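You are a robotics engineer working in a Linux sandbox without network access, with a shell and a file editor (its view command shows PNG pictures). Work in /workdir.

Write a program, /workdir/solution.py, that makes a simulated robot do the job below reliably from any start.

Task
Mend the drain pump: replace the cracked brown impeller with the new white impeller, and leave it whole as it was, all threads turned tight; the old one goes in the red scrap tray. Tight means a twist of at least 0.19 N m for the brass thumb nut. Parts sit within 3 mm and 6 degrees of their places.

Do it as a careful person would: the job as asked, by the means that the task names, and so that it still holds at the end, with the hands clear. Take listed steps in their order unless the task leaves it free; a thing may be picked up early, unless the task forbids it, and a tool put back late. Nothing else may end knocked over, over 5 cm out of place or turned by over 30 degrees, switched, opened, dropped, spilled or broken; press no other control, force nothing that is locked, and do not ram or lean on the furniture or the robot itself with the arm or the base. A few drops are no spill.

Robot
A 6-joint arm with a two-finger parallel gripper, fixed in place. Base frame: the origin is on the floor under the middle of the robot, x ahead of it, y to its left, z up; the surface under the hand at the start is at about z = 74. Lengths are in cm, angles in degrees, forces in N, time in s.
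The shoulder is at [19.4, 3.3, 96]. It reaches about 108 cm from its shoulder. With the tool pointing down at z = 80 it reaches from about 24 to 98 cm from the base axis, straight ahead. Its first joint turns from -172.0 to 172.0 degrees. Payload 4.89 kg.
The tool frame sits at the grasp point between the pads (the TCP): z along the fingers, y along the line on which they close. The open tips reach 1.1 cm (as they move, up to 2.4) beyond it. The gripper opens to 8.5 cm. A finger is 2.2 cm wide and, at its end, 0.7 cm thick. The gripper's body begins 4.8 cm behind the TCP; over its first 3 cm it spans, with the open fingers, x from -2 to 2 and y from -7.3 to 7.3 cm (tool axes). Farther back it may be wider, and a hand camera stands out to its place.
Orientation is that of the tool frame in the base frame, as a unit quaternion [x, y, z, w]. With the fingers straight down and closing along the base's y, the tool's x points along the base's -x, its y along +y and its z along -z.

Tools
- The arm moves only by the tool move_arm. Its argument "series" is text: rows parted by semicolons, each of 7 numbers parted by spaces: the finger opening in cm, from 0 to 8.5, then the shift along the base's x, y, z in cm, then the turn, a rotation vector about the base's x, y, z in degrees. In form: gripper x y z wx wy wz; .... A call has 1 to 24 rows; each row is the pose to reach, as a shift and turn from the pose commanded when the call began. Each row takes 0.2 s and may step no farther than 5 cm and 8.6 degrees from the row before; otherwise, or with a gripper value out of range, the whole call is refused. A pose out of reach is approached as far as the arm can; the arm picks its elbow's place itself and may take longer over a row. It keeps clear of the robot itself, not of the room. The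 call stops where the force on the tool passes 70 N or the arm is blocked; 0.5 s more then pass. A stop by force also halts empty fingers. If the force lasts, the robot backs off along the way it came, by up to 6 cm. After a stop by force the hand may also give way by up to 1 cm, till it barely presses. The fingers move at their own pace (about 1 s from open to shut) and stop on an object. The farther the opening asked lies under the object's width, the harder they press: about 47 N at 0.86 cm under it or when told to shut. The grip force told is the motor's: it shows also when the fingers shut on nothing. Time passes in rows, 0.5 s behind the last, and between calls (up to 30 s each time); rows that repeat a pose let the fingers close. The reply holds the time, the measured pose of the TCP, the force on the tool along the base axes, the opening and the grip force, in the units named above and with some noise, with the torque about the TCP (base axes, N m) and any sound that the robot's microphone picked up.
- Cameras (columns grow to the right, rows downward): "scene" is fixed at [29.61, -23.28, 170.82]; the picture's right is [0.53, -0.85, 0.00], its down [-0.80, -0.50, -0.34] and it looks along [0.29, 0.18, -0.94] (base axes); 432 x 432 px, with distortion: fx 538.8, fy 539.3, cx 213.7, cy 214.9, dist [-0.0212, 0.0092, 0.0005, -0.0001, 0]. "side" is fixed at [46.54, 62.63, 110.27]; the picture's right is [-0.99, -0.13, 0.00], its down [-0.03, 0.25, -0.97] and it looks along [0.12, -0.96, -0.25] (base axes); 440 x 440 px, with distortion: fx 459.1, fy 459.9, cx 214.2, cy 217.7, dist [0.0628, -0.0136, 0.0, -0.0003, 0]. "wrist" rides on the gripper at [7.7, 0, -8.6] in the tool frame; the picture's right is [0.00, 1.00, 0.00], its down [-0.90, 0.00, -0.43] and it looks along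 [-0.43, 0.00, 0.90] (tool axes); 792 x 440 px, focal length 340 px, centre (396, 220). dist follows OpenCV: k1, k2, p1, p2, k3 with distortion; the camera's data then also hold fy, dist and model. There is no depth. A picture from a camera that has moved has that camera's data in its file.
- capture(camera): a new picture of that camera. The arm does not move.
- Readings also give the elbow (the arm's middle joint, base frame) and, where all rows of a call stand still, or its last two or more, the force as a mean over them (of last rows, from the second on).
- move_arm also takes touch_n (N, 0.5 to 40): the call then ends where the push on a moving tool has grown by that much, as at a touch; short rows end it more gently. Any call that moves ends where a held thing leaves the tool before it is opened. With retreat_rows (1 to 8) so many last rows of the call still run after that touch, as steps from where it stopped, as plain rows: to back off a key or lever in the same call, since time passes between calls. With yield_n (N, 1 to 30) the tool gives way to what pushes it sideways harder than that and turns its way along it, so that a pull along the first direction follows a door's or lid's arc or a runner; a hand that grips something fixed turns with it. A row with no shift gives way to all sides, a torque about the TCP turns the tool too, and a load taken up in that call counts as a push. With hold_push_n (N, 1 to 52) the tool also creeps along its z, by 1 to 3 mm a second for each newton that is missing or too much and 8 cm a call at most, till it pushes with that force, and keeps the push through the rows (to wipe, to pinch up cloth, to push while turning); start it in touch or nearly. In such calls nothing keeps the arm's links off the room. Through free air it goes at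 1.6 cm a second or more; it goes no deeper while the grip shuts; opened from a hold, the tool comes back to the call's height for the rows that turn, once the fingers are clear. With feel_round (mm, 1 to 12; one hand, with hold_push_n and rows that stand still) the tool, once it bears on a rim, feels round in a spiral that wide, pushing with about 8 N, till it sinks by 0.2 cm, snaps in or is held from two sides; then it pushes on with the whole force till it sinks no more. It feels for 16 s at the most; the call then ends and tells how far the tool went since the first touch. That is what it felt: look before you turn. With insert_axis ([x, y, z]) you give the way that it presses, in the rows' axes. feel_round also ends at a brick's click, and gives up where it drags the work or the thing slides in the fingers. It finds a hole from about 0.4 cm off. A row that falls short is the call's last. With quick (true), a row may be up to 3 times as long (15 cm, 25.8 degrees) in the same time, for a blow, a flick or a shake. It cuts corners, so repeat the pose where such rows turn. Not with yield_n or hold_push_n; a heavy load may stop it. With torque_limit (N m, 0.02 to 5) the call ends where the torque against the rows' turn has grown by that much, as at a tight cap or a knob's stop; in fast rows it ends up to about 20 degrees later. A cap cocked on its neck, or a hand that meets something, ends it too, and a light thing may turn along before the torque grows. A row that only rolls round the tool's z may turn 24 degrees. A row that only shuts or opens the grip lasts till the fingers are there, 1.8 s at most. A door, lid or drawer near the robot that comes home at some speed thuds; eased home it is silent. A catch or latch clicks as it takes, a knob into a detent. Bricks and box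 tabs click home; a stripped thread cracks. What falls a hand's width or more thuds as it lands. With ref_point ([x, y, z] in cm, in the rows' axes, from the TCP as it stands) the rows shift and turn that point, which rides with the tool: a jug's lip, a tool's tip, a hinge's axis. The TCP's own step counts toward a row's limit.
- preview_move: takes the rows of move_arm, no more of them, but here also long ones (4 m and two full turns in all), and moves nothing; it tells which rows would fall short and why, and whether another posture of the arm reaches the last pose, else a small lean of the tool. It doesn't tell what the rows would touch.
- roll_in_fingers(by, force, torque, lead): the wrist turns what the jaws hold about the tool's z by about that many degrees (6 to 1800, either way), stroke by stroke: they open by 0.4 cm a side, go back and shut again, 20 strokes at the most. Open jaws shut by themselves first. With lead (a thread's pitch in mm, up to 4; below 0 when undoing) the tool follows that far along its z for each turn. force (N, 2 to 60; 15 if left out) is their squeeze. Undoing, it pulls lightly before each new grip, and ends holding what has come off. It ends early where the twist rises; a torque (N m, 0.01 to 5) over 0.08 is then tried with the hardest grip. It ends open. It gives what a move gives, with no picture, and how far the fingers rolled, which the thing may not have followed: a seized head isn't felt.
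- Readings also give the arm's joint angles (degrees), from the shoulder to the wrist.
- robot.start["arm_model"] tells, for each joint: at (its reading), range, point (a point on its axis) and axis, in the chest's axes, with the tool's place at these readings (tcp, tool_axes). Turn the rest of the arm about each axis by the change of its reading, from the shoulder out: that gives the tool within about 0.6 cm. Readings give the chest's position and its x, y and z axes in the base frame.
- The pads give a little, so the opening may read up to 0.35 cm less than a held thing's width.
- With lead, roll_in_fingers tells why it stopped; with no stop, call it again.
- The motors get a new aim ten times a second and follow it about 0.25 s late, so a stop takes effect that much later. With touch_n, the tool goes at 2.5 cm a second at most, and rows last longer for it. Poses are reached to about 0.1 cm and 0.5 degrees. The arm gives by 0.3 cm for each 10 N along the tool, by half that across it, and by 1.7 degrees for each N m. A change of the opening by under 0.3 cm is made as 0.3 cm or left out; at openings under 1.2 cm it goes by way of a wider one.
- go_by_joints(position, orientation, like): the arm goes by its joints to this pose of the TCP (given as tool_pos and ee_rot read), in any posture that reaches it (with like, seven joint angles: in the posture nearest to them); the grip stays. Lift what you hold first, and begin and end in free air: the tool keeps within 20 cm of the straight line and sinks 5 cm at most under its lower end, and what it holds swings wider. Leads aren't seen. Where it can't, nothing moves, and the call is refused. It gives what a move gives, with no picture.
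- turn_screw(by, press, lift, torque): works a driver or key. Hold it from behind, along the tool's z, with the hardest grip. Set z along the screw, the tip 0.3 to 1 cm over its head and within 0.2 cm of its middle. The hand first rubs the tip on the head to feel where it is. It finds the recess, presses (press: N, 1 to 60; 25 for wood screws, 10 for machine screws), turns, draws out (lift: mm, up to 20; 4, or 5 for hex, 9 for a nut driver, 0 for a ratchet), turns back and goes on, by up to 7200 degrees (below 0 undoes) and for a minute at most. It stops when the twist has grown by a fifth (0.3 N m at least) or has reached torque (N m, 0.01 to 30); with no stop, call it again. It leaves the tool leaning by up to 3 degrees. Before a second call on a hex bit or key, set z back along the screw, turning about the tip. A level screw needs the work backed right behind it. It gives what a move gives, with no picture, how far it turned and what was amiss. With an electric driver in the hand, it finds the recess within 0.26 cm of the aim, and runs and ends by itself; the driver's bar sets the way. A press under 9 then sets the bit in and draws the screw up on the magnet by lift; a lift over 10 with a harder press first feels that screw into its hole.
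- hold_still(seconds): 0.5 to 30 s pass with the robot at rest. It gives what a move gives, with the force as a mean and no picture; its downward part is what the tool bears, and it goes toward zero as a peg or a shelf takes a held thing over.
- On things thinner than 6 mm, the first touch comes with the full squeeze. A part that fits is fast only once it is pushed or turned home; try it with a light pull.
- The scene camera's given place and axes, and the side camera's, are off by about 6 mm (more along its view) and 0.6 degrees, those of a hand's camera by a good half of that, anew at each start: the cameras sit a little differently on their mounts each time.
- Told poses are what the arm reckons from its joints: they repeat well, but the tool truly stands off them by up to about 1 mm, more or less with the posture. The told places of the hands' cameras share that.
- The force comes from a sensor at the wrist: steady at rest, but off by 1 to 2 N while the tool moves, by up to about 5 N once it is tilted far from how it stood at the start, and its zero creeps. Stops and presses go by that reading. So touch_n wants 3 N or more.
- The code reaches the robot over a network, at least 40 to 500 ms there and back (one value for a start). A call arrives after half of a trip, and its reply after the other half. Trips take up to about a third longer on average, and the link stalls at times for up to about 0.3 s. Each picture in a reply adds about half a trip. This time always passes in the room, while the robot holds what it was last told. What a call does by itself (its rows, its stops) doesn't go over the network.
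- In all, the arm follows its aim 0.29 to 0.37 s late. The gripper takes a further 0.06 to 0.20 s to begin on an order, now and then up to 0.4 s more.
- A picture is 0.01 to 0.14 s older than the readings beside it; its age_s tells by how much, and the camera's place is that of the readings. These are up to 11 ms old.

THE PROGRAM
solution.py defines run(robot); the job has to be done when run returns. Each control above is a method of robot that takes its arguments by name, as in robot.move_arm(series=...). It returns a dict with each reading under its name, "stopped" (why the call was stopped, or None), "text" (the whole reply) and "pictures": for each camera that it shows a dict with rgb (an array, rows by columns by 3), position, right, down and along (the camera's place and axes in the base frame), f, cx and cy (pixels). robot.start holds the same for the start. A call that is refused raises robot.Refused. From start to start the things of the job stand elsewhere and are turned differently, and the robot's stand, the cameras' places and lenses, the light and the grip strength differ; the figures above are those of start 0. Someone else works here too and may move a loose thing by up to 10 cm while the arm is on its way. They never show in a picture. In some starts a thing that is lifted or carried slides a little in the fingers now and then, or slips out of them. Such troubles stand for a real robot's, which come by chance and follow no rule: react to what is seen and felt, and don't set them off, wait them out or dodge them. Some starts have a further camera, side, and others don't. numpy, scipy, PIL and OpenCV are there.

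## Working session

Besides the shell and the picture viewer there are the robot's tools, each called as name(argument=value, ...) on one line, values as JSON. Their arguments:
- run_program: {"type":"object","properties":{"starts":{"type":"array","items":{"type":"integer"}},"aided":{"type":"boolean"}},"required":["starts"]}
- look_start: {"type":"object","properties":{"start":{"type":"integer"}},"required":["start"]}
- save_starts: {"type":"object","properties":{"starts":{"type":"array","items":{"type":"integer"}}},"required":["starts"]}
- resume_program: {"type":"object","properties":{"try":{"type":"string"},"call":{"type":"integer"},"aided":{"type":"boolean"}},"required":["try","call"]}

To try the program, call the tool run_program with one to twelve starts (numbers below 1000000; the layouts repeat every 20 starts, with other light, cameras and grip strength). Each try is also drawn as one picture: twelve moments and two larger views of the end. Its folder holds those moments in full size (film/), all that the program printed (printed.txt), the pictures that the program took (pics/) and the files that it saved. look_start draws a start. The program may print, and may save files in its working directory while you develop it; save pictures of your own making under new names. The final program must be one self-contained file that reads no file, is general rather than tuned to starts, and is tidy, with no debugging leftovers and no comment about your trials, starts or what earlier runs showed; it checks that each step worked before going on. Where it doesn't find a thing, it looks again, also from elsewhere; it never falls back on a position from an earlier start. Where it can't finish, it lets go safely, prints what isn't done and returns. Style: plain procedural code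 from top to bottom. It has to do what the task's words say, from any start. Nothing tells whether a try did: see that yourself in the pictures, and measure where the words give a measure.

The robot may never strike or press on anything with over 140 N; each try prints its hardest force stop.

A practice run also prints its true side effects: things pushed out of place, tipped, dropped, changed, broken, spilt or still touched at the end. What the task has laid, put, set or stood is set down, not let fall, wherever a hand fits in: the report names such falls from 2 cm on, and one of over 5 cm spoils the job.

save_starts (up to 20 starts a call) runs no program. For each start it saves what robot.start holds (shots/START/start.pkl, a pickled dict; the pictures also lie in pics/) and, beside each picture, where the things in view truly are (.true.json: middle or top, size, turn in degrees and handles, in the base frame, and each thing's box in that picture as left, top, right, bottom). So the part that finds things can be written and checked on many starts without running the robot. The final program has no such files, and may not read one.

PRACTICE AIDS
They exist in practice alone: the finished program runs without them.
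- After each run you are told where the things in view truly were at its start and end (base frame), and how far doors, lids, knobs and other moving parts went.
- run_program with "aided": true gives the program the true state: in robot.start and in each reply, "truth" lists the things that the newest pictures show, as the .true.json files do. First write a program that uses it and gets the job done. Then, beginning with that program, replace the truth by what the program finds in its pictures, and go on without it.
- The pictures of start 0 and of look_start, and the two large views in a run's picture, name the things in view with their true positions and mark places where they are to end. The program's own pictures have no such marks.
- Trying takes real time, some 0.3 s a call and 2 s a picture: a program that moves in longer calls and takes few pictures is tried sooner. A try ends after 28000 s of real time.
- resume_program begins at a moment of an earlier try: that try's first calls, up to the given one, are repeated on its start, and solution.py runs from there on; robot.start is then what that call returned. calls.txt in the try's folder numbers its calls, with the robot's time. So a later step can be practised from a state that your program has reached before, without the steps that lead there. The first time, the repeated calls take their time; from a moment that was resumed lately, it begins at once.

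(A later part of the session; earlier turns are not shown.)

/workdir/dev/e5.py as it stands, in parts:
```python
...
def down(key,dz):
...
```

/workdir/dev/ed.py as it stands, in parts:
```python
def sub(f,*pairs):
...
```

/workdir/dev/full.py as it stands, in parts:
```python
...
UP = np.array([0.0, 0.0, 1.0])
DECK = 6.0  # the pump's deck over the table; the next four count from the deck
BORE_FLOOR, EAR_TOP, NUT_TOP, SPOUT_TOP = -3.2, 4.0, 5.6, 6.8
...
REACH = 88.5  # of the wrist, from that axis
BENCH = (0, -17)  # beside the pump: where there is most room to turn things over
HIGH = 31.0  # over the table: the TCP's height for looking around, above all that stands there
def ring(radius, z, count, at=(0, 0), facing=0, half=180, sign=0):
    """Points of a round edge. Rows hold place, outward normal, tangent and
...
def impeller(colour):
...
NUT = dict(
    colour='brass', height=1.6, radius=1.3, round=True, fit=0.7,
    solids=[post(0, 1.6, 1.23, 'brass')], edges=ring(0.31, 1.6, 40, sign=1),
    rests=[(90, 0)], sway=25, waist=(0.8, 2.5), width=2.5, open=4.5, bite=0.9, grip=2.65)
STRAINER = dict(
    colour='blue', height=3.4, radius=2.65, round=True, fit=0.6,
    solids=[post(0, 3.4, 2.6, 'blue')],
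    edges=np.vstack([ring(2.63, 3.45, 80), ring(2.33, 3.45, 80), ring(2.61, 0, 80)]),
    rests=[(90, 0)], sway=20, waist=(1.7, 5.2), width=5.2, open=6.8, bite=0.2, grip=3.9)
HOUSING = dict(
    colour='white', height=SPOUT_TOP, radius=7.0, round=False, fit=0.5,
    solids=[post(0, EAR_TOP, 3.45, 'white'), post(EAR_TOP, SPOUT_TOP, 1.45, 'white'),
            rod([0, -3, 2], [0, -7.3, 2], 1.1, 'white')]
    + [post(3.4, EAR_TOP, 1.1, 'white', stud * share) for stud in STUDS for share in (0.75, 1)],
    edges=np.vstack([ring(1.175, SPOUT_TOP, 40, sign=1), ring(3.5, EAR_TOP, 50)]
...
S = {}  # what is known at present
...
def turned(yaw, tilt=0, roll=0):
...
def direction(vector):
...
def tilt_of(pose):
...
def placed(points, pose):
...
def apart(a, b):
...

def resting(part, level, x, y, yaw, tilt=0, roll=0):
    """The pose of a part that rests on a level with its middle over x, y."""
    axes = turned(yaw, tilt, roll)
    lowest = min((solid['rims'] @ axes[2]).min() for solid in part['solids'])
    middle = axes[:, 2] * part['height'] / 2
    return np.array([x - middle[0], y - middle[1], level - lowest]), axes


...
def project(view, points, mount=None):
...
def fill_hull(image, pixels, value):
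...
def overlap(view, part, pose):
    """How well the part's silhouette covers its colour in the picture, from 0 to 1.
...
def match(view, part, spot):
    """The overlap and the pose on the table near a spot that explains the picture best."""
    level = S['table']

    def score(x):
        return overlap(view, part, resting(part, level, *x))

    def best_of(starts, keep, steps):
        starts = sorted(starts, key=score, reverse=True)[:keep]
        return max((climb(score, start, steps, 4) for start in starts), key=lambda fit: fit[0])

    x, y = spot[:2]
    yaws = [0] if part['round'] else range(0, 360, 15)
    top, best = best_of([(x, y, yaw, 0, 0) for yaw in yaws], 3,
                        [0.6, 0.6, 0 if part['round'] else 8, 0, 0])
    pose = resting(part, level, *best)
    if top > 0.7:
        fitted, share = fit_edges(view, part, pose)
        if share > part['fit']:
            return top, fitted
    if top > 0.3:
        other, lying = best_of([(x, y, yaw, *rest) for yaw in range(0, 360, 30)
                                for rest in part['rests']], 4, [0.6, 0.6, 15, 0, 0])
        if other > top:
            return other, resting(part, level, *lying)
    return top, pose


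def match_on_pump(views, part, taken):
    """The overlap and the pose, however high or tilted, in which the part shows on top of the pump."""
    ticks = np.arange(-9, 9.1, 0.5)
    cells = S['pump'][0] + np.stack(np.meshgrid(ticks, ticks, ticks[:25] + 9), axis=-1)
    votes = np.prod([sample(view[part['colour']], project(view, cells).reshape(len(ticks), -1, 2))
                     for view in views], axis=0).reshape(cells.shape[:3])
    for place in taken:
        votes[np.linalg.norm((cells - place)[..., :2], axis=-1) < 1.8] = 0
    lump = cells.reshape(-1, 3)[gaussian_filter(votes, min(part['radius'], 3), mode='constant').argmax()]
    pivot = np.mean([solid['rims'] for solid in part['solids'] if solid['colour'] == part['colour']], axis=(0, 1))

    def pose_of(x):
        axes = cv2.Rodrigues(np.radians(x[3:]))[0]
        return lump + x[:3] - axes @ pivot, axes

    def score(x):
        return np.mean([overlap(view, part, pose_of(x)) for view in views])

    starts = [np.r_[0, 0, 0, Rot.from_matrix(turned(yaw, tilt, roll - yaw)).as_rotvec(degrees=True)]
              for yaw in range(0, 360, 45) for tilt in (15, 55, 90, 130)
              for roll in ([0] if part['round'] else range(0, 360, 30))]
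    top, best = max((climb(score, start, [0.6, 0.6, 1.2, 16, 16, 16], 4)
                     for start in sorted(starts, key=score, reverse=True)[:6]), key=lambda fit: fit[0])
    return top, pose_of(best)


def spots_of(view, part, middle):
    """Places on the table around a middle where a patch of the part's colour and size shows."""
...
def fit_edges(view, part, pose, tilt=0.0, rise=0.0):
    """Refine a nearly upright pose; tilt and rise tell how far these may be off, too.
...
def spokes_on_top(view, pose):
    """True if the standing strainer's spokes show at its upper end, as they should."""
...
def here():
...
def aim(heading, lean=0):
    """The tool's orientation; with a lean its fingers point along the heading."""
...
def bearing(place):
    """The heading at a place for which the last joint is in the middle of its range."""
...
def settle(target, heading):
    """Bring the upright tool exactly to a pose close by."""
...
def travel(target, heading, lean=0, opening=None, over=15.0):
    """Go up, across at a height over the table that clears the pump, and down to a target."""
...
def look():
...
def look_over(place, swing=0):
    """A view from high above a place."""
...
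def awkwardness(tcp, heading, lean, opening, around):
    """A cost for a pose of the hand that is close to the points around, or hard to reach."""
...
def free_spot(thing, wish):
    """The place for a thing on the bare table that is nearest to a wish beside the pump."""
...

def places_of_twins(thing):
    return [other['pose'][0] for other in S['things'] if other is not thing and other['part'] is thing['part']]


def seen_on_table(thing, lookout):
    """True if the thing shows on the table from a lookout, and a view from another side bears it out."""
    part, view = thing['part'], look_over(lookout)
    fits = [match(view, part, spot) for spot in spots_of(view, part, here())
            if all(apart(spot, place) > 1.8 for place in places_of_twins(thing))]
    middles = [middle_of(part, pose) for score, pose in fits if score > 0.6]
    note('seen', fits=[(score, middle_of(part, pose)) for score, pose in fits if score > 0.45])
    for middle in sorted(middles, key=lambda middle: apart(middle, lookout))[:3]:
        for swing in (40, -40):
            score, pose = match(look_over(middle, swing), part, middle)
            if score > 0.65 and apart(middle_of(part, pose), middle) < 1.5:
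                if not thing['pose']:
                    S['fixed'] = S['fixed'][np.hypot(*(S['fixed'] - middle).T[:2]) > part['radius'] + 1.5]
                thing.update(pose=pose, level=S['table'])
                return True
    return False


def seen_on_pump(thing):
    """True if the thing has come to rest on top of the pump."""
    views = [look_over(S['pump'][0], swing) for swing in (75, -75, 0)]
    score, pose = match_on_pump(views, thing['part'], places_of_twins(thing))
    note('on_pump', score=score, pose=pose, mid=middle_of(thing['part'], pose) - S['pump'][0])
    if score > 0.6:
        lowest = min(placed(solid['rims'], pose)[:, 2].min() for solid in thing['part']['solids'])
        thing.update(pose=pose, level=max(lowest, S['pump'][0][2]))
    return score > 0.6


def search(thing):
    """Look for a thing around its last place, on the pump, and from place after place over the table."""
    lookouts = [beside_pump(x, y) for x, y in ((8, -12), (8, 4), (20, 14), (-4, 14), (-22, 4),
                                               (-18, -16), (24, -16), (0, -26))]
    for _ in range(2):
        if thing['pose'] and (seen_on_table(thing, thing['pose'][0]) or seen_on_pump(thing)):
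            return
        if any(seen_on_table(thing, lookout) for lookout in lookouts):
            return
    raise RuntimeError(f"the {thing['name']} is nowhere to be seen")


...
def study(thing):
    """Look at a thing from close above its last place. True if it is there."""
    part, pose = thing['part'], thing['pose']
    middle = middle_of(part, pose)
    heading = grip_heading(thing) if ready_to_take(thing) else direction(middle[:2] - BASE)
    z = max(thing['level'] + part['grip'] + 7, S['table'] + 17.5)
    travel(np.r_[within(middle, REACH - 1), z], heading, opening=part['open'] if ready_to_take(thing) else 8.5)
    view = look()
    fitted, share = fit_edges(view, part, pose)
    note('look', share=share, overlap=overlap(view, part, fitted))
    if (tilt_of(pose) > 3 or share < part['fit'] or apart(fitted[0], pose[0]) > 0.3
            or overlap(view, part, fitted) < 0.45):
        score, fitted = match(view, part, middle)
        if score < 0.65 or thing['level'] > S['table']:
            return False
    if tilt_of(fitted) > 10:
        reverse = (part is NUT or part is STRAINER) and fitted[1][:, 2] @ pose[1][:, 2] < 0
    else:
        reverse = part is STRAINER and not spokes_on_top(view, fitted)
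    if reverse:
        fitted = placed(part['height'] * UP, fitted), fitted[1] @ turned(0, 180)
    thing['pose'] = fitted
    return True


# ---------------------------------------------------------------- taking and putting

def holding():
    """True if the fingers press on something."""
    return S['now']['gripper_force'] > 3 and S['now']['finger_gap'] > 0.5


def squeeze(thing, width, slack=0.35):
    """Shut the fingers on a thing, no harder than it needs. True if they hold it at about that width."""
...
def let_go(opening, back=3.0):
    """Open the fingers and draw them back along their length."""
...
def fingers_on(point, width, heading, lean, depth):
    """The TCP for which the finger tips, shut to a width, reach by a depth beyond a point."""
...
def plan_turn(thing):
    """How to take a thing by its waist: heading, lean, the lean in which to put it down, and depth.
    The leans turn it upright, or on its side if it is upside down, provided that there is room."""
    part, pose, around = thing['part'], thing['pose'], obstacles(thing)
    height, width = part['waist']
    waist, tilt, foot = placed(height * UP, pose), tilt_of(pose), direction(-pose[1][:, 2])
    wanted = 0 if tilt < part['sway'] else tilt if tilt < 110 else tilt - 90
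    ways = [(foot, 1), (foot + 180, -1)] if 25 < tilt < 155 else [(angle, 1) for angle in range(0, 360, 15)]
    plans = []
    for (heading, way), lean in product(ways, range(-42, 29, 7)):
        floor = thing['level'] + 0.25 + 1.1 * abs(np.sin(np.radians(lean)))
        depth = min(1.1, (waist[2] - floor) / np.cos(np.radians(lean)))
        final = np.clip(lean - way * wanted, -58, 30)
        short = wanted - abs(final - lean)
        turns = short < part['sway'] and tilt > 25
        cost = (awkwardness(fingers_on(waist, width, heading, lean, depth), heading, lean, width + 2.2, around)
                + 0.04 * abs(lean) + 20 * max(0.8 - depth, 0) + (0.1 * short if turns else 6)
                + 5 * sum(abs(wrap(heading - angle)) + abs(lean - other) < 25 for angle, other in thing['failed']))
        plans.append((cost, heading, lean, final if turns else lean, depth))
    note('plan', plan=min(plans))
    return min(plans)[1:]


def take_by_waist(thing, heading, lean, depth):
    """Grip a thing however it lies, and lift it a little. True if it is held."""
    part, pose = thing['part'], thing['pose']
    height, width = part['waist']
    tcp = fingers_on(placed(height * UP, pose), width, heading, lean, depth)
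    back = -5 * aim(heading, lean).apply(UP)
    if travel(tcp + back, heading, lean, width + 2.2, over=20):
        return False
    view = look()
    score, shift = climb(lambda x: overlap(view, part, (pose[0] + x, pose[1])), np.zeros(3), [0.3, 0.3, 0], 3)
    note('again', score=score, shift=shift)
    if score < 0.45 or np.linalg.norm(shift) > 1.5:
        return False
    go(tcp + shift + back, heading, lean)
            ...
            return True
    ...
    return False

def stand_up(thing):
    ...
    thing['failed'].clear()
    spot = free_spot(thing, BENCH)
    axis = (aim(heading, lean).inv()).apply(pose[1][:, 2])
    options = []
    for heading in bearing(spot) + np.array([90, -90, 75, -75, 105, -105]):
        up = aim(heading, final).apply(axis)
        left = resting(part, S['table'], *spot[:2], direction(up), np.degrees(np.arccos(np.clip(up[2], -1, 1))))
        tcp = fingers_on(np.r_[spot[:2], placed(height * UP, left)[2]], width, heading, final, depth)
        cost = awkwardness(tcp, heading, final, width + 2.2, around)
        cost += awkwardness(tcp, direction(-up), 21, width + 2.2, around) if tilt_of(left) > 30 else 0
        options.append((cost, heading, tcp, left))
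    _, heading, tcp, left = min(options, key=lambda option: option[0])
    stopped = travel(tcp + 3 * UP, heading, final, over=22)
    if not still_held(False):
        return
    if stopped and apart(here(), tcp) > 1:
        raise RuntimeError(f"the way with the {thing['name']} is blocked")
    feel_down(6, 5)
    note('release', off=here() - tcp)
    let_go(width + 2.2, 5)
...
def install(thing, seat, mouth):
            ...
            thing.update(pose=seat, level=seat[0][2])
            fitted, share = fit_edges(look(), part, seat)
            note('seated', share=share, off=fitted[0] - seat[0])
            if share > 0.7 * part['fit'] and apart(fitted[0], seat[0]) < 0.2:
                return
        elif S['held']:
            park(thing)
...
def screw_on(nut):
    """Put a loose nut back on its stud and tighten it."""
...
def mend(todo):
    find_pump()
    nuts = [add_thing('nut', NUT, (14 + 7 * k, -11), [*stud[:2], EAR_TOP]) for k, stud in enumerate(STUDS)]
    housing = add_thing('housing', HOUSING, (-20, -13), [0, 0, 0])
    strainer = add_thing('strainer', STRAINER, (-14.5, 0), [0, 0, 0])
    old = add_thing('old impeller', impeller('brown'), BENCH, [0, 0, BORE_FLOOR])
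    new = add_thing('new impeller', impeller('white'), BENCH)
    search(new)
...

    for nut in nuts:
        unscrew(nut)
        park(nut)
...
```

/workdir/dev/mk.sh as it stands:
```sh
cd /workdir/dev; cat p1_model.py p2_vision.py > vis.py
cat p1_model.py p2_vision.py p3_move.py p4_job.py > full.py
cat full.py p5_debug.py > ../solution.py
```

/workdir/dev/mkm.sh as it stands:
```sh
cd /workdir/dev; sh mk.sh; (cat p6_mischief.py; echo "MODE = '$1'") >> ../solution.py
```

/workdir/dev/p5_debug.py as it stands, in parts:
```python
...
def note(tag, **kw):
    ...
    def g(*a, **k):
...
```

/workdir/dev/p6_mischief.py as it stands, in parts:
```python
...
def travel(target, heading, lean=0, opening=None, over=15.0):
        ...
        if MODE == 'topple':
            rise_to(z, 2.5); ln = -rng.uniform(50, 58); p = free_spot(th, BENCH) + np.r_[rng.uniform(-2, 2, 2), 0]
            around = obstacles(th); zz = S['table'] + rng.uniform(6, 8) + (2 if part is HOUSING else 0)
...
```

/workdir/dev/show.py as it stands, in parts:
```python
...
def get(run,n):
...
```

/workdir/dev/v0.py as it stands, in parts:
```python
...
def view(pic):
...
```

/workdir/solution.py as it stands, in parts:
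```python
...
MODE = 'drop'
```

View /tmp/a.png

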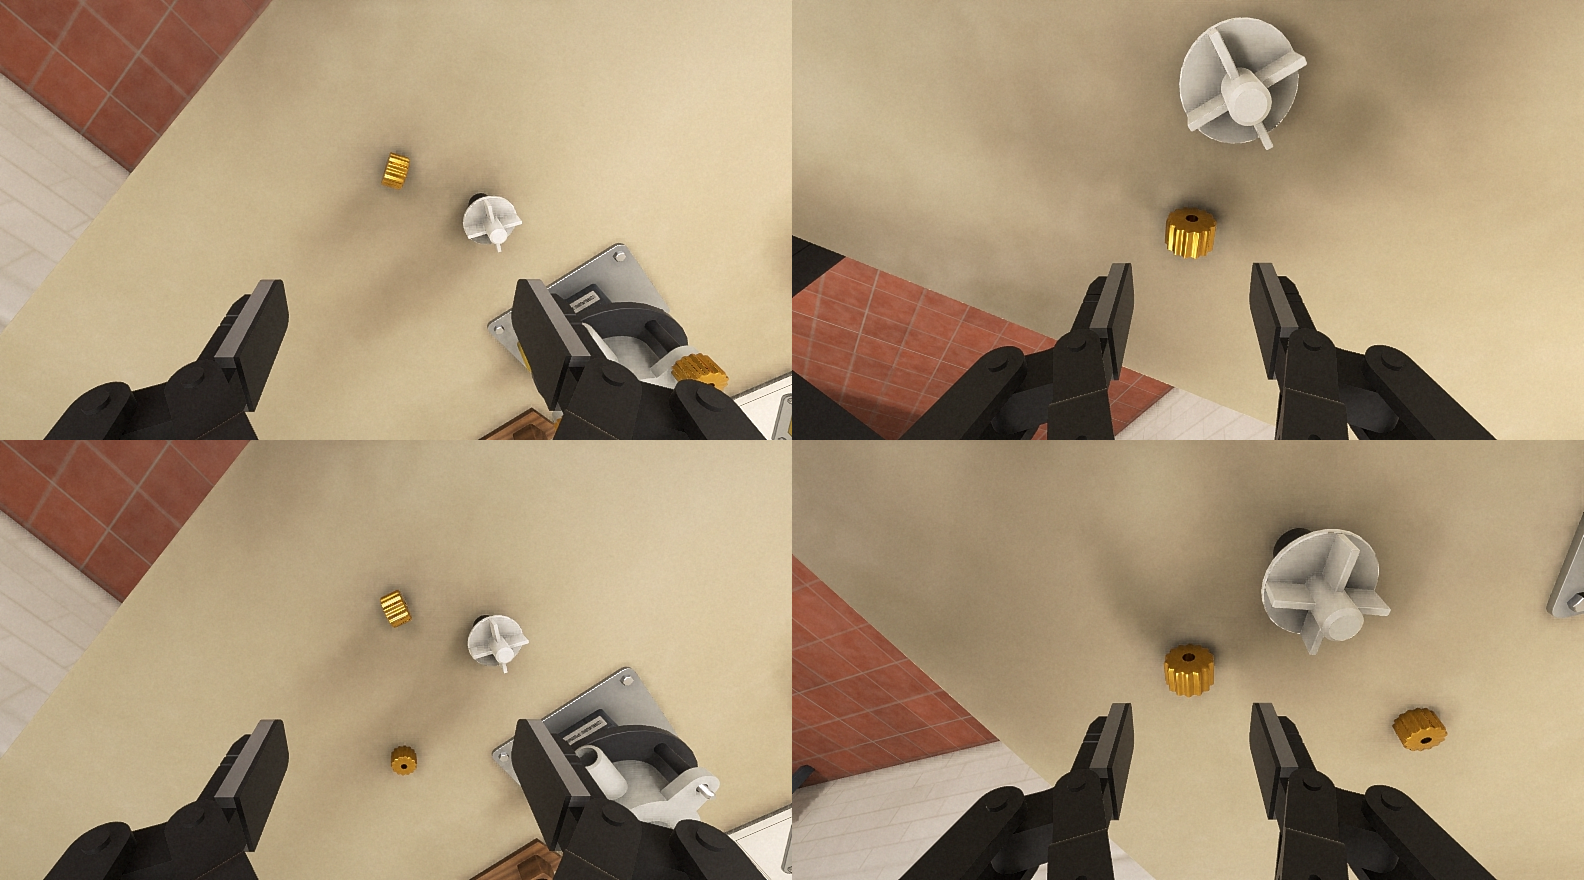

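```bash
cd /workdir/dev && cp full.py full_015.py && cat > e1.py <<'EOF'
from ed import sub
sub('p2_vision.py',
'''    x, y = spot[:2]
    yaws = [0] if part['round'] else range(0, 360, 15)
    top, best = best_of([(x, y, yaw, 0, 0) for yaw in yaws], 3,
                        [0.6, 0.6, 0 if part['round'] else 8, 0, 0])
    pose = resting(part, level, *best)
''',
'''    x, y = spot[:2]
    yaws = [0] if part['round'] else range(0, 360, 15)
    for _ in range(2):
        top, best = best_of([(x, y, yaw, 0, 0) for yaw in yaws], 3,
                            [0.6, 0.6, 0 if part['round'] else 8, 0, 0])
        x, y = best[:2]
    pose = resting(part, level, *best)
''',
'''def match_on_pump(views, part, taken):''','''def match_on_pump(views, part):''',
'''    for place in taken:
        votes[np.linalg.norm((cells - place)[..., :2], axis=-1) < 1.8] = 0
''','')
sub('p4_job.py',
'''def places_of_twins(thing):
    return [other['pose'][0] for other in S['things'] if other is not thing and other['part'] is thing['part']]
''',
'''def without_twins(view, thing):
    """The view with the other things of this kind masked out."""
    part = thing['part']
    for other in S['things']:
        if other is not thing and other['part'] is part:
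            hull = np.vstack([ring(part['radius'] + 0.15, z, 16)[:, :3] for z in (0, part['height'])])
            for name in ('clear', part['colour']):
                fill_hull(view[name], project(view, placed(hull, other['pose'])), 0)
    return view
''',
'''def seen_on_table(thing, lookout):''','''def seen_on_table(thing, lookout, swing):''',
'''    part, view = thing['part'], look_over(lookout)
    fits = [match(view, part, spot) for spot in spots_of(view, part, here())
            if all(apart(spot, place) > 1.8 for place in places_of_twins(thing))]
''',
'''    part, view = thing['part'], without_twins(look_over(lookout, swing), thing)
    fits = [match(view, part, spot) for spot in spots_of(view, part, here())]
''',
'''        for swing in (40, -40):
            score, pose = match(look_over(middle, swing), part, middle)
''',
'''        for side in (40, -40):
            score, pose = match(without_twins(look_over(middle, swing + side), thing), part, middle)
''',
'''    views = [look_over(S['pump'][0], swing) for swing in (75, -75, 0)]
    score, pose = match_on_pump(views, thing['part'], places_of_twins(thing))
''',
'''    views = [without_twins(look_over(S['pump'][0], swing), thing) for swing in (75, -75, 0)]
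    score, pose = match_on_pump(views, thing['part'])
''',
'''    for _ in range(2):
        if thing['pose'] and (seen_on_table(thing, thing['pose'][0]) or seen_on_pump(thing)):
            return
        if any(seen_on_table(thing, lookout) for lookout in lookouts):
''',
'''    for swing in (0, 100, -100):
        if thing['pose'] and (seen_on_table(thing, thing['pose'][0], swing) or seen_on_pump(thing)):
            return
        if any(seen_on_table(thing, lookout, swing) for lookout in lookouts):
''',
'''    view = look()
    fitted, share = fit_edges(view, part, pose)
    note('look',''','''    view = without_twins(look(), thing)
    fitted, share = fit_edges(view, part, pose)
    note('look',''',
'''    if tilt_of(fitted) > 10:
        reverse = (part is NUT or part is STRAINER) and fitted[1][:, 2] @ pose[1][:, 2] < 0
    else:
        reverse = part is STRAINER and not spokes_on_top(view, fitted)
    if reverse:
        fitted = placed(part['height'] * UP, fitted), fitted[1] @ turned(0, 180)
    thing['pose'] = fitted
''',
'''    if part is STRAINER and tilt_of(fitted) < 10:
        reverse = not spokes_on_top(view, fitted)
    else:
        reverse = (part is NUT or part is STRAINER) and fitted[1][:, 2] @ pose[1][:, 2] < -0.5
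    thing['pose'] = end_for_end(part, fitted) if reverse else fitted
''',
'''        thing['pose'] = fitted
    settle(thing['pose'][0] + part['grip'] * UP, heading)
    if not squeeze(thing, part['width']):
        let_go(part['open'])
        return False
''',
'''        thing['pose'] = fitted
    if part is NUT and share < 0.88:  # the hole in its underside is countersunk
        note('FLIPPED', share=share)
        thing['pose'] = end_for_end(part, fitted)
        let_go(part['open'])
        return False
    settle(thing['pose'][0] + part['grip'] * UP, heading)
    if not squeeze(thing, part['width']):
        let_go(part['open'])
        return False
''',
'''    """How to take a thing by its waist: heading, lean, the lean in which to put it down, and depth.''',
'''    """How to take a thing by its waist: width, heading, lean, depth, and the lean in which to put it down.''',
'''    height, width = part['waist']
    waist, tilt, foot =''','''    height, girth = part['waist']
    waist, tilt, foot =''',
'''    ways = [(foot, 1), (foot + 180, -1)] if 25 < tilt < 155 else [(angle, 1) for angle in range(0, 360, 15)]
    plans = []
    for (heading, way), lean in product(ways, range(-42, 29, 7)):
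''',
'''    lying = 25 < tilt < 155
    ways = [(foot, 1), (foot + 180, -1)] if lying else [(angle, 1) for angle in range(0, 360, 15)]
    ways += [(foot + 90, 0), (foot - 90, 0)] if lying and part is NUT else []
    plans = []
    for (heading, way), lean in product(ways, range(-42, 29, 7)):
        width = girth if way else part['height']
''',
'''20 * max(0.8 - depth, 0)''','''20 * max((0.8 if lying else 0.1) - depth, 0)''',
'''        plans.append((cost, heading, lean, final if turns else lean, depth))''',
'''        plans.append((cost, width, heading, lean, depth, final if turns else lean))''',
'''def take_by_waist(thing, heading, lean, depth):''','''def take_by_waist(thing, width, heading, lean, depth):''',
'''    height, width = part['waist']
    tcp = fingers_on(placed(height * UP, pose), width, heading, lean, depth)
''','''    tcp = fingers_on(placed(part['waist'][0] * UP, pose), width, heading, lean, depth)
''',
'''    view = look()
    score, shift = climb''','''    view = without_twins(look(), thing)
    score, shift = climb''',
'''    height, width = part['waist']
    heading, lean, final, depth = plan_turn(thing)
    if not take_by_waist(thing, heading, lean, depth):
''','''    width, heading, lean, depth, final = plan_turn(thing)
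    if not take_by_waist(thing, width, heading, lean, depth):
''',
'''    spot = free_spot(thing, BENCH)
    axis = (aim(heading, lean).inv()).apply(pose[1][:, 2])
    options = []
    for heading in bearing(spot) + np.array([90, -90, 75, -75, 105, -105]):
        up = aim(heading, final).apply(axis)
        left = resting(part, S['table'], *spot[:2], direction(up), np.degrees(np.arccos(np.clip(up[2], -1, 1))))
        tcp = fingers_on(np.r_[spot[:2], placed(height * UP, left)[2]], width, heading, final, depth)
        cost = awkwardness(tcp, heading, final, width + 2.2, around)
        cost += awkwardness(tcp, direction(-up), 21, width + 2.2, around) if tilt_of(left) > 30 else 0
        options.append((cost, heading, tcp, left))
    _, heading, tcp, left = min(options, key=lambda option: option[0])
    stopped = travel(tcp + 3 * UP, heading, final, over=22)
''',
'''    axis = (aim(heading, lean).inv()).apply(pose[1][:, 2])
    sites = [(free_spot(thing, wish), swing) for wish in BENCHES for swing in (90, -90, 70, -70, 110, -110)]
    sites = [(spot, bearing(spot) + swing, DECK + SPOUT_TOP + 1) for spot, swing in sites]
    if final != lean and thing['level'] == S['table']:
        sites.insert(0, (np.r_[placed(part['waist'][0] * UP, pose)[:2], S['table']], heading, 2))
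    options = []
    for spot, heading, over in sites:
        up = aim(heading, final).apply(axis)
        left = resting(part, S['table'], *spot[:2], direction(up), np.degrees(np.arccos(np.clip(up[2], -1, 1))))
        tcp = fingers_on(np.r_[spot[:2], placed(part['waist'][0] * UP, left)[2]], width, heading, final, depth)
        cost = awkwardness(tcp, heading, final, width + 2.2, around) + 0.02 * len(options)
        cost += awkwardness(tcp, direction(-up), 21, width + 2.2, around) if tilt_of(left) > 30 else 0
        options.append((cost, spot, heading, over, tcp, left))
    cost, spot, heading, over, tcp, left = min(options, key=lambda option: option[0])
    note('site', cost=cost, spot=spot, over=over)
    stopped = travel(tcp + 3 * UP, heading, final, over=over + part['height'])
''',
'''            fitted, share = fit_edges(look(), part, seat)
            note('seated', share=share, off=fitted[0] - seat[0])
            if share > 0.7 * part['fit'] and apart(fitted[0], seat[0]) < 0.2:
                return
''',
'''            view = look()
            fitted, share = fit_edges(view, part, seat)
            note('seated', share=share, off=fitted[0] - seat[0], overlap=overlap(view, part, fitted))
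            if not part['round'] and overlap(view, part, fitted) < 0.75:
                raise RuntimeError(f"the {thing['name']} does not face the right way")
            if share > 0.7 * part['fit'] and apart(fitted[0], seat[0]) < 0.2:
                return
''',
'''(14 + 7 * k, -11)''','''(28 - 7 * k, -11)''',
'''impeller('brown'), BENCH,''','''impeller('brown'), BENCHES[0],''',
'''impeller('white'), BENCH)''','''impeller('white'), BENCHES[0])''',
'''    for nut in nuts:
        screw_on(nut)''','''    for nut in reversed(nuts):
        screw_on(nut)''',
)
sub('p1_model.py',
'''BENCH = (0, -17)  # beside the pump: where there is most room to turn things over''',
'''BENCHES = (0, -17), (-12, -21), (12, -21)  # beside the pump: where there is room to turn things over''',
'''def resting(part''','''def end_for_end(part, pose):
    return placed(part['height'] * UP, pose), pose[1] @ turned(0, 180)


def resting(part''')
EOF
python e1.py && sed -i 's/free_spot(th, BENCH)/free_spot(th, BENCHES[0])/' p6_mischief.py && sh mk.sh && cat > t23.py <<'EOF'
from show import *
import re,os
for d in sorted(glob.glob('/workdir/runs/015_*')+glob.glob('/workdir/runs/013_*')+glob.glob('/workdir/runs/014_*')):
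    run=os.path.basename(d); log=open(d+'/log.txt').read().split('\n')
    files={int(os.path.basename(f)[:3]):float(os.path.basename(f)[4:-4]) for f in glob.glob(d+'/*.pkl')}
    for l in log:
        m=re.match(r'\s*([\d.]+)\s+seated.*g(4\.9|5\.)',l)
        if not m: continue
        t=float(m.group(1)); n=max(k for k in files if files[k]<=t)
        v=get(run,n); f,sh=fit_edges(v,HOUSING,S['pump'])
        print(run,n,'%.2f %.2f'%(sh,overlap(v,HOUSING,f)),['%.2f'%overlap(v,HOUSING,(f[0],f[1]@turned(a))) for a in (115,-115)])
v=get('015_start20',93); s,p=match(v,HOUSING,[42.48,-5.03]); print(s,p[0],direction(p[1][:,0]))
EOF
python t23.py
```

```text
013_start20 72 0.71 0.88 ['0.69', '0.69']
013_start23 85 0.68 0.88 ['0.69', '0.69']
013_start24 63 0.70 0.88 ['0.69', '0.69']
013_start25 60 0.74 0.88 ['0.69', '0.69']
013_start26 60 0.73 0.88 ['0.69', '0.69']
013_start27 60 0.71 0.88 ['0.69', '0.69']
013_start28 71 0.69 0.88 ['0.68', '0.69']
013_start30 67 0.68 0.88 ['0.69', '0.69']
013_start31 65 0.72 0.88 ['0.69', '0.69']
014_start32 99 0.69 0.88 ['0.69', '0.69']
015_start20 101 0.56 0.68 ['0.85', '0.64']
015_start21 83 0.65 0.88 ['0.69', '0.69']
015_start22 123 0.78 0.88 ['0.68', '0.69']
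015_start23 77 0.69 0.88 ['0.69', '0.69']
015_start24 85 0.71 0.88 ['0.69', '0.69']
0.903805682216766 [48.79 -4.68 74.09] -101.87845480902946
```

```bash
cd /workdir/dev && grep -n "without_twins\|end_for_end\|BENCHES" full.py | cut -c1-140 && cat >> p6_mischief.py <<'EOF'
_fetch = fetch
def fetch(thing):
    if MODE == 'flip' and thing['part'] is NUT and thing['level'] == S['table'] and 'flip' not in _M:
        _M['flip'] = 1; note('MISCHIEF pretend flipped'); thing['pose'] = end_for_end(NUT, thing['pose'])
    return _fetch(thing)
EOF
sh mkm.sh flip && python -m pyflakes full.py 2>&1 | grep -v "undefined name 'note'" | head; python -c "import ast;ast.parse(open('/workdir/solution.py').read())"
```

```text
28:BENCHES = (0, -17), (-12, -21), (12, -21)  # beside the pump: where there is room to turn things over
125:def end_for_end(part, pose):
702:def without_twins(view, thing):
715:    part, view = thing['part'], without_twins(look_over(lookout, swing), thing)
721:            score, pose = match(without_twins(look_over(middle, swing + side), thing), part, middle)
732:    views = [without_twins(look_over(S['pump'][0], swing), thing) for swing in (75, -75, 0)]
780:    view = without_twins(look(), thing)
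792:    thing['pose'] = end_for_end(part, fitted) if reverse else fitted
843:        thing['pose'] = end_for_end(part, fitted)
892:    view = without_twins(look(), thing)
916:    sites = [(free_spot(thing, wish), swing) for wish in BENCHES for swing in (90, -90, 70, -70, 110, -110)]
1259:    old = add_thing('old impeller', impeller('brown'), BENCHES[0], [0, 0, BORE_FLOOR])
1260:    new = add_thing('new impeller', impeller('white'), BENCHES[0])
python3.13: No module named pyflakes
```

run_program(starts=[20,22,25,26,27,28,29,30])

```text
start 20: the program ran to its end; ended at 1097 s after 669 calls; force stops 0; side effects: none; picture: runs/016_start20/film.png
truly, at the start (base frame, cm): new white impeller middle [65.9, -23.8, 77.0], turned -25.0 degrees; blue lint strainer middle [55.5, -25.0, 81.7], turned -90.0 degrees; grey pump housing middle [54.9, -25.0, 83.4], turned -90.0 degrees; brass thumb nut middle [60.6, -25.0, 84.8], turned -90.0 degrees; brass thumb nut middle [53.4, -20.4, 84.8], turned -90.0 degrees; brass thumb nut middle [53.4, -29.6, 84.8], turned -90.0 degrees; scrap top [63.5, 2.0, 74.4], turned -90.0 degrees
truly, at the end (base frame, cm): new white impeller middle [62.6, -23.5, 75.8], turned -139.0 degrees; blue lint strainer middle [55.5, -10.0, 75.7], turned -90.0 degrees; grey pump housing middle [42.0, -5.1, 77.4], turned -91.0 degrees; brass thumb nut middle [44.6, -53.0, 74.8], turned -67.0 degrees; brass thumb nut middle [44.3, -45.9, 74.8], turned -113.0 degrees; brass thumb nut middle [44.6, -39.0, 74.8], turned -68.0 degrees; cracked brown impeller middle [63.6, 2.1, 77.4], turned -90.0 degrees; scrap top [63.5, 2.0, 74.4], turned -90.0 degrees; wooden impeller stand middle [59.5, -48.7, 75.4], turned -90.0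 degrees; leaflet middle [85.0, -12.7, 87.3], turned -103.0 degrees; red scrap tray middle [63.5, 2.0, 75.7], turned -90.0 degrees
The nut has slipped out of the fingers.
The new impeller has slipped out of the fingers.
Stopped, as the new impeller cannot be stood up. Not done: put the new impeller in; put the strainer and the housing back; screw the nuts on tight.
t 1097.2

start 22: the program ran to its end; ended at 2187 s after 1015 calls; force stops 0; side effects: none; picture: runs/016_start22/film.png
truly, at the start (base frame, cm): new white impeller middle [88.2, 22.7, 75.8], turned -149.0 degrees; blue lint strainer middle [64.0, 21.6, 81.7], turned -45.0 degrees; grey pump housing middle [63.6, 21.1, 83.4], turned -45.0 degrees; brass thumb nut middle [67.6, 25.2, 84.8], turned -45.0 degrees; brass thumb nut middle [59.2, 23.3, 84.8], turned -45.0 degrees; brass thumb nut middle [65.7, 16.8, 84.8], turned -45.0 degrees; scrap top [50.6, 46.3, 74.4], turned -45.0 degrees
truly, at the end (base frame, cm): new white impeller middle [63.9, 21.6, 79.8], turned -64.0 degrees; blue lint strainer middle [64.0, 21.5, 81.7], turned -39.0 degrees; grey pump housing middle [63.6, 21.1, 83.4], turned -45.0 degrees; brass thumb nut middle [67.6, 25.2, 84.8], turned -10.0 degrees; brass thumb nut middle [59.2, 23.3, 84.8], turned -114.0 degrees; brass thumb nut middle [65.7, 16.8, 84.8], turned -63.0 degrees; cracked brown impeller middle [50.6, 46.3, 77.4], turned -45.0 degrees; scrap top [50.6, 46.3, 74.4], turned -45.0 degrees; wooden impeller stand middle [85.0, 18.3, 75.4], turned -39.0 degrees; leaflet middle [79.2, 52.4, 87.3], turned -46.0 degrees; red scrap tray middle [50.6, 46.3, 75.7], turned -45.0 degrees
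The nut has slipped out of the fingers.
The nut has slipped out of the fingers.
The nut has slipped out of the fingers.
The housing has slipped out of the fingers.
The pump is mended.
t 2186.4

start 25: the program ran to its end; ended at 897 s after 499 calls; force stops 0; side effects: dp cracked was dropped, not set down; picture: runs/016_start25/film.png
truly, at the start (base frame, cm): new white impeller middle [66.9, -29.3, 77.0], turned 148.0 degrees; blue lint strainer middle [55.5, -20.0, 81.7], turned -90.0 degrees; grey pump housing middle [54.9, -20.0, 83.4], turned -90.0 degrees; brass thumb nut middle [60.6, -20.0, 84.8], turned -90.0 degrees; brass thumb nut middle [53.4, -15.4, 84.8], turned -90.0 degrees; brass thumb nut middle [53.4, -24.6, 84.8], turned -90.0 degrees; cracked brown impeller middle [55.5, -20.0, 79.8], turned -90.0 degrees; scrap top [63.5, 7.0, 74.4], turned -90.0 degrees; red scrap tray middle [63.5, 7.0, 75.7], turned -90.0 degrees
truly, at the end (base frame, cm): new white impeller middle [66.9, -29.3, 77.0], turned 148.0 degrees; blue lint strainer middle [54.9, -4.8, 75.7], turned -73.0 degrees; grey pump housing middle [42.0, 0.0, 77.4], turned -90.0 degrees; brass thumb nut middle [44.5, -47.9, 74.8], turned -68.0 degrees; brass thumb nut middle [44.5, -40.9, 74.8], turned -68.0 degrees; brass thumb nut middle [44.4, -33.9, 74.8], turned -67.0 degrees; cracked brown impeller middle [59.9, -5.7, 75.8], turned -4.0 degrees; scrap top [63.5, 7.0, 74.4], turned -90.0 degrees; red scrap tray middle [63.5, 7.0, 75.7], turned -90.0 degrees; leaflet middle [91.3, -17.5, 87.3], turned -88.0 degrees; wooden impeller stand middle [59.5, -43.7, 75.4], turned -90.0 degrees
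The nut has slipped out of the fingers.
The strainer has slipped out of the fingers.
The old impeller has slipped out of the fingers.
Stopped, as the old impeller cannot be stood up. Not done: put the old impeller in the scrap tray; put the new impeller in; put the strainer and the housing back; screw the nuts on tight.
t 896.9

start 26: the program ran to its end; ended at 1452 s after 880 calls; force stops 0; side effects: none; picture: runs/016_start26/film.png
truly, at the start (base frame, cm): new white impeller middle [73.2, 9.0, 77.0], turned -10.0 degrees; blue lint strainer middle [64.0, 21.6, 81.7], turned -45.0 degrees; grey pump housing middle [63.6, 21.1, 83.4], turned -45.0 degrees; brass thumb nut middle [67.6, 25.2, 84.8], turned -45.0 degrees; brass thumb nut middle [59.2, 23.3, 84.8], turned -45.0 degrees; brass thumb nut middle [65.7, 16.8, 84.8], turned -45.0 degrees; cracked brown impeller middle [64.0, 21.6, 79.8], turned -45.0 degrees; scrap top [50.6, 46.3, 74.4], turned -45.0 degrees; red scrap tray middle [50.6, 46.3, 75.7], turned -45.0 degrees
truly, at the end (base frame, cm): new white impeller middle [64.0, 21.5, 79.8], turned -10.0 degrees; blue lint strainer middle [63.9, 21.5, 81.7], turned -45.0 degrees; grey pump housing middle [63.6, 21.1, 83.4], turned -45.0 degrees; brass thumb nut middle [67.6, 25.2, 84.8], turned 94.0 degrees; brass thumb nut middle [59.2, 23.3, 84.8], turned -16.0 degrees; brass thumb nut middle [65.7, 16.8, 84.8], turned 117.0 degrees; cracked brown impeller middle [50.7, 46.5, 77.4], turned 117.0 degrees; scrap top [50.6, 46.3, 74.4], turned -45.0 degrees; wooden impeller stand middle [83.6, 7.6, 75.4], turned -45.0 degrees; leaflet middle [89.8, 38.5, 87.3], turned -35.0 degrees; red scrap tray middle [50.6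, 46.3, 75.7], turned -45.0 degrees
The nut has slipped out of the fingers.
The old impeller has slipped out of the fingers.
The nut has slipped out of the fingers.
The pump is mended.
t 1451.8

start 27: the program ran to its end; ended at 702 s after 446 calls; force stops 0; side effects: dp nut1 was dropped, not set down; dp housing was dropped, not set down; dp nut0 was dropped, not set down; picture: runs/016_start27/film.png
truly, at the start (base frame, cm): new white impeller middle [75.2, 38.1, 77.0], turned -99.0 degrees; blue lint strainer middle [60.5, 32.2, 81.7], turned -45.0 degrees; grey pump housing middle [60.1, 31.8, 83.4], turned -45.0 degrees; brass thumb nut middle [64.1, 35.8, 84.8], turned -45.0 degrees; brass thumb nut middle [55.7, 33.9, 84.8], turned -45.0 degrees; brass thumb nut middle [62.2, 27.4, 84.8], turned -45.0 degrees; cracked brown impeller middle [60.5, 32.2, 79.8], turned -45.0 degrees; scrap top [47.0, 56.9, 74.4], turned -45.0 degrees; red scrap tray middle [47.0, 56.9, 75.7], turned -45.0 degrees
truly, at the end (base frame, cm): new white impeller middle [75.2, 38.1, 77.0], turned -99.0 degrees; blue lint strainer middle [60.5, 32.2, 81.7], turned -45.0 degrees; grey pump housing middle [31.3, 39.3, 77.3], turned 72.0 degrees; brass thumb nut middle [72.5, 4.5, 74.8], turned -21.0 degrees; brass thumb nut middle [67.4, 9.5, 74.8], turned 8.0 degrees; brass thumb nut middle [62.5, 14.4, 74.8], turned -39.0 degrees; cracked brown impeller middle [60.5, 32.2, 79.8], turned -45.0 degrees; scrap top [47.0, 56.9, 74.4], turned -45.0 degrees; leaflet middle [83.9, 60.3, 87.3], turned -49.0 degrees; red scrap tray middle [47.0, 56.9, 75.7], turned -45.0 degrees
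The nut has slipped out of the fingers.
The nut has slipped out of the fingers.
The housing has slipped out of the fingers.
Stopped, as the housing cannot be stood up. Not done: take the housing and the strainer off; put the old impeller in the scrap tray; put the new impeller in; put the strainer and the housing back; screw the nuts on tight.
t 701.7

start 28: the program ran to its end; ended at 1667 s after 907 calls; force stops 0; side effects: none; picture: runs/016_start28/film.png
truly, at the start (base frame, cm): new white impeller middle [69.7, 17.3, 77.0], turned 143.0 degrees; blue lint strainer middle [60.5, 25.1, 81.7], turned -45.0 degrees; grey pump housing middle [60.1, 24.7, 83.4], turned -45.0 degrees; brass thumb nut middle [64.1, 28.7, 84.8], turned -45.0 degrees; brass thumb nut middle [55.7, 26.8, 84.8], turned -45.0 degrees; brass thumb nut middle [62.2, 20.3, 84.8], turned -45.0 degrees; scrap top [47.0, 49.9, 74.4], turned -45.0 degrees; red scrap tray middle [47.0, 49.9, 75.7], turned -45.0 degrees
truly, at the end (base frame, cm): new white impeller middle [60.4, 25.1, 79.8], turned 144.0 degrees; blue lint strainer middle [60.4, 25.1, 81.7], turned -1.0 degrees; grey pump housing middle [60.1, 24.7, 83.4], turned -45.0 degrees; brass thumb nut middle [64.1, 28.7, 84.8], turned -142.0 degrees; brass thumb nut middle [55.7, 26.8, 84.8], turned 112.0 degrees; brass thumb nut middle [62.2, 20.3, 84.8], turned 98.0 degrees; cracked brown impeller middle [47.0, 49.9, 77.4], turned -45.0 degrees; scrap top [47.0, 49.9, 74.4], turned -45.0 degrees; wooden impeller stand middle [80.1, 11.1, 75.4], turned -45.0 degrees; leaflet middle [86.5, 39.3, 87.3], turned -41.0 degrees; red scrap tray middle [47.0, 49.9, 75.7], turned -45.0 degrees
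The strainer has slipped out of the fingers.
The new impeller has slipped out of the fingers.
The housing has slipped out of the fingers.
The nut has slipped out of the fingers.
The pump is mended.
t 1667.0

start 29: the program ran to its end; ended at 968 s after 496 calls; force stops 0; side effects: none; picture: runs/016_start29/film.png
truly, at the start (base frame, cm): new white impeller middle [65.8, 3.5, 77.0], turned -28.0 degrees; blue lint strainer middle [67.5, 18.0, 81.7], turned -45.0 degrees; grey pump housing middle [67.1, 17.6, 83.4], turned -45.0 degrees; brass thumb nut middle [71.1, 21.6, 84.8], turned -45.0 degrees; brass thumb nut middle [62.7, 19.8, 84.8], turned -45.0 degrees; brass thumb nut middle [69.3, 13.2, 84.8], turned -45.0 degrees; cracked brown impeller middle [67.5, 18.0, 79.8], turned -45.0 degrees; scrap top [54.1, 42.8, 74.4], turned -45.0 degrees; red scrap tray middle [54.1, 42.8, 75.7], turned -45.0 degrees
truly, at the end (base frame, cm): new white impeller middle [67.5, 18.0, 79.8], turned -28.0 degrees; blue lint strainer middle [67.5, 18.0, 81.7], turned -48.0 degrees; grey pump housing middle [68.0, 17.8, 83.4], turned 70.0 degrees; brass thumb nut middle [79.5, -9.6, 74.8], turned -23.0 degrees; brass thumb nut middle [74.6, -4.7, 74.8], turned -22.0 degrees; brass thumb nut middle [73.9, 3.2, 74.8], turned -144.0 degrees; cracked brown impeller middle [54.2, 42.8, 77.4], turned -45.0 degrees; scrap top [54.1, 42.8, 74.4], turned -45.0 degrees; wooden impeller stand middle [87.2, 4.1, 75.4], turned -45.0 degrees; leaflet middle [89.6, 42.1, 87.3], turned -41.0 degrees; red scrap tray middle [54.1, 42.8, 75.7], turned -45.0 degrees
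The nut has slipped out of the fingers.
The nut has slipped out of the fingers.
The housing has slipped out of the fingers.
Stopped, as the housing does not face the right way. Not done: put the strainer and the housing back; screw the nuts on tight.
t 968.0

start 30: the program ran to its end; ended at 1105 s after 635 calls; force stops 0; side effects: none; picture: runs/016_start30/film.png
truly, at the start (base frame, cm): new white impeller middle [88.8, 28.9, 77.0], turned 73.0 degrees; blue lint strainer middle [60.5, 32.2, 81.7], turned -45.0 degrees; grey pump housing middle [60.1, 31.8, 83.4], turned -45.0 degrees; brass thumb nut middle [64.1, 35.8, 84.8], turned -45.0 degrees; brass thumb nut middle [55.7, 33.9, 84.8], turned -45.0 degrees; brass thumb nut middle [62.2, 27.4, 84.8], turned -45.0 degrees; scrap top [47.0, 56.9, 74.4], turned -45.0 degrees; red scrap tray middle [47.0, 56.9, 75.7], turned -45.0 degrees
truly, at the end (base frame, cm): new white impeller middle [88.8, 28.9, 77.0], turned 73.0 degrees; blue lint strainer middle [49.9, 42.7, 75.7], turned -46.0 degrees; grey pump housing middle [36.6, 36.7, 77.4], turned -44.0 degrees; brass thumb nut middle [72.5, 4.6, 74.8], turned 22.0 degrees; brass thumb nut middle [67.6, 9.6, 74.8], turned -34.0 degrees; brass thumb nut middle [62.6, 14.5, 74.8], turned -23.0 degrees; cracked brown impeller middle [58.2, 34.0, 81.8], turned -111.0 degrees; red scrap tray middle [47.0, 56.9, 75.7], turned -45.0 degrees; leaflet middle [76.9, 59.6, 87.3], turned -33.0 degrees; wooden impeller stand middle [80.1, 18.2, 75.4], turned -45.0 degrees
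The nut has slipped out of the fingers.
The housing has slipped out of the fingers.
The old impeller has slipped out of the fingers.
Stopped, as the old impeller cannot be stood up. Not done: put the old impeller in the scrap tray; put the new impeller in; put the strainer and the housing back; screw the nuts on tight.
t 1104.5
```

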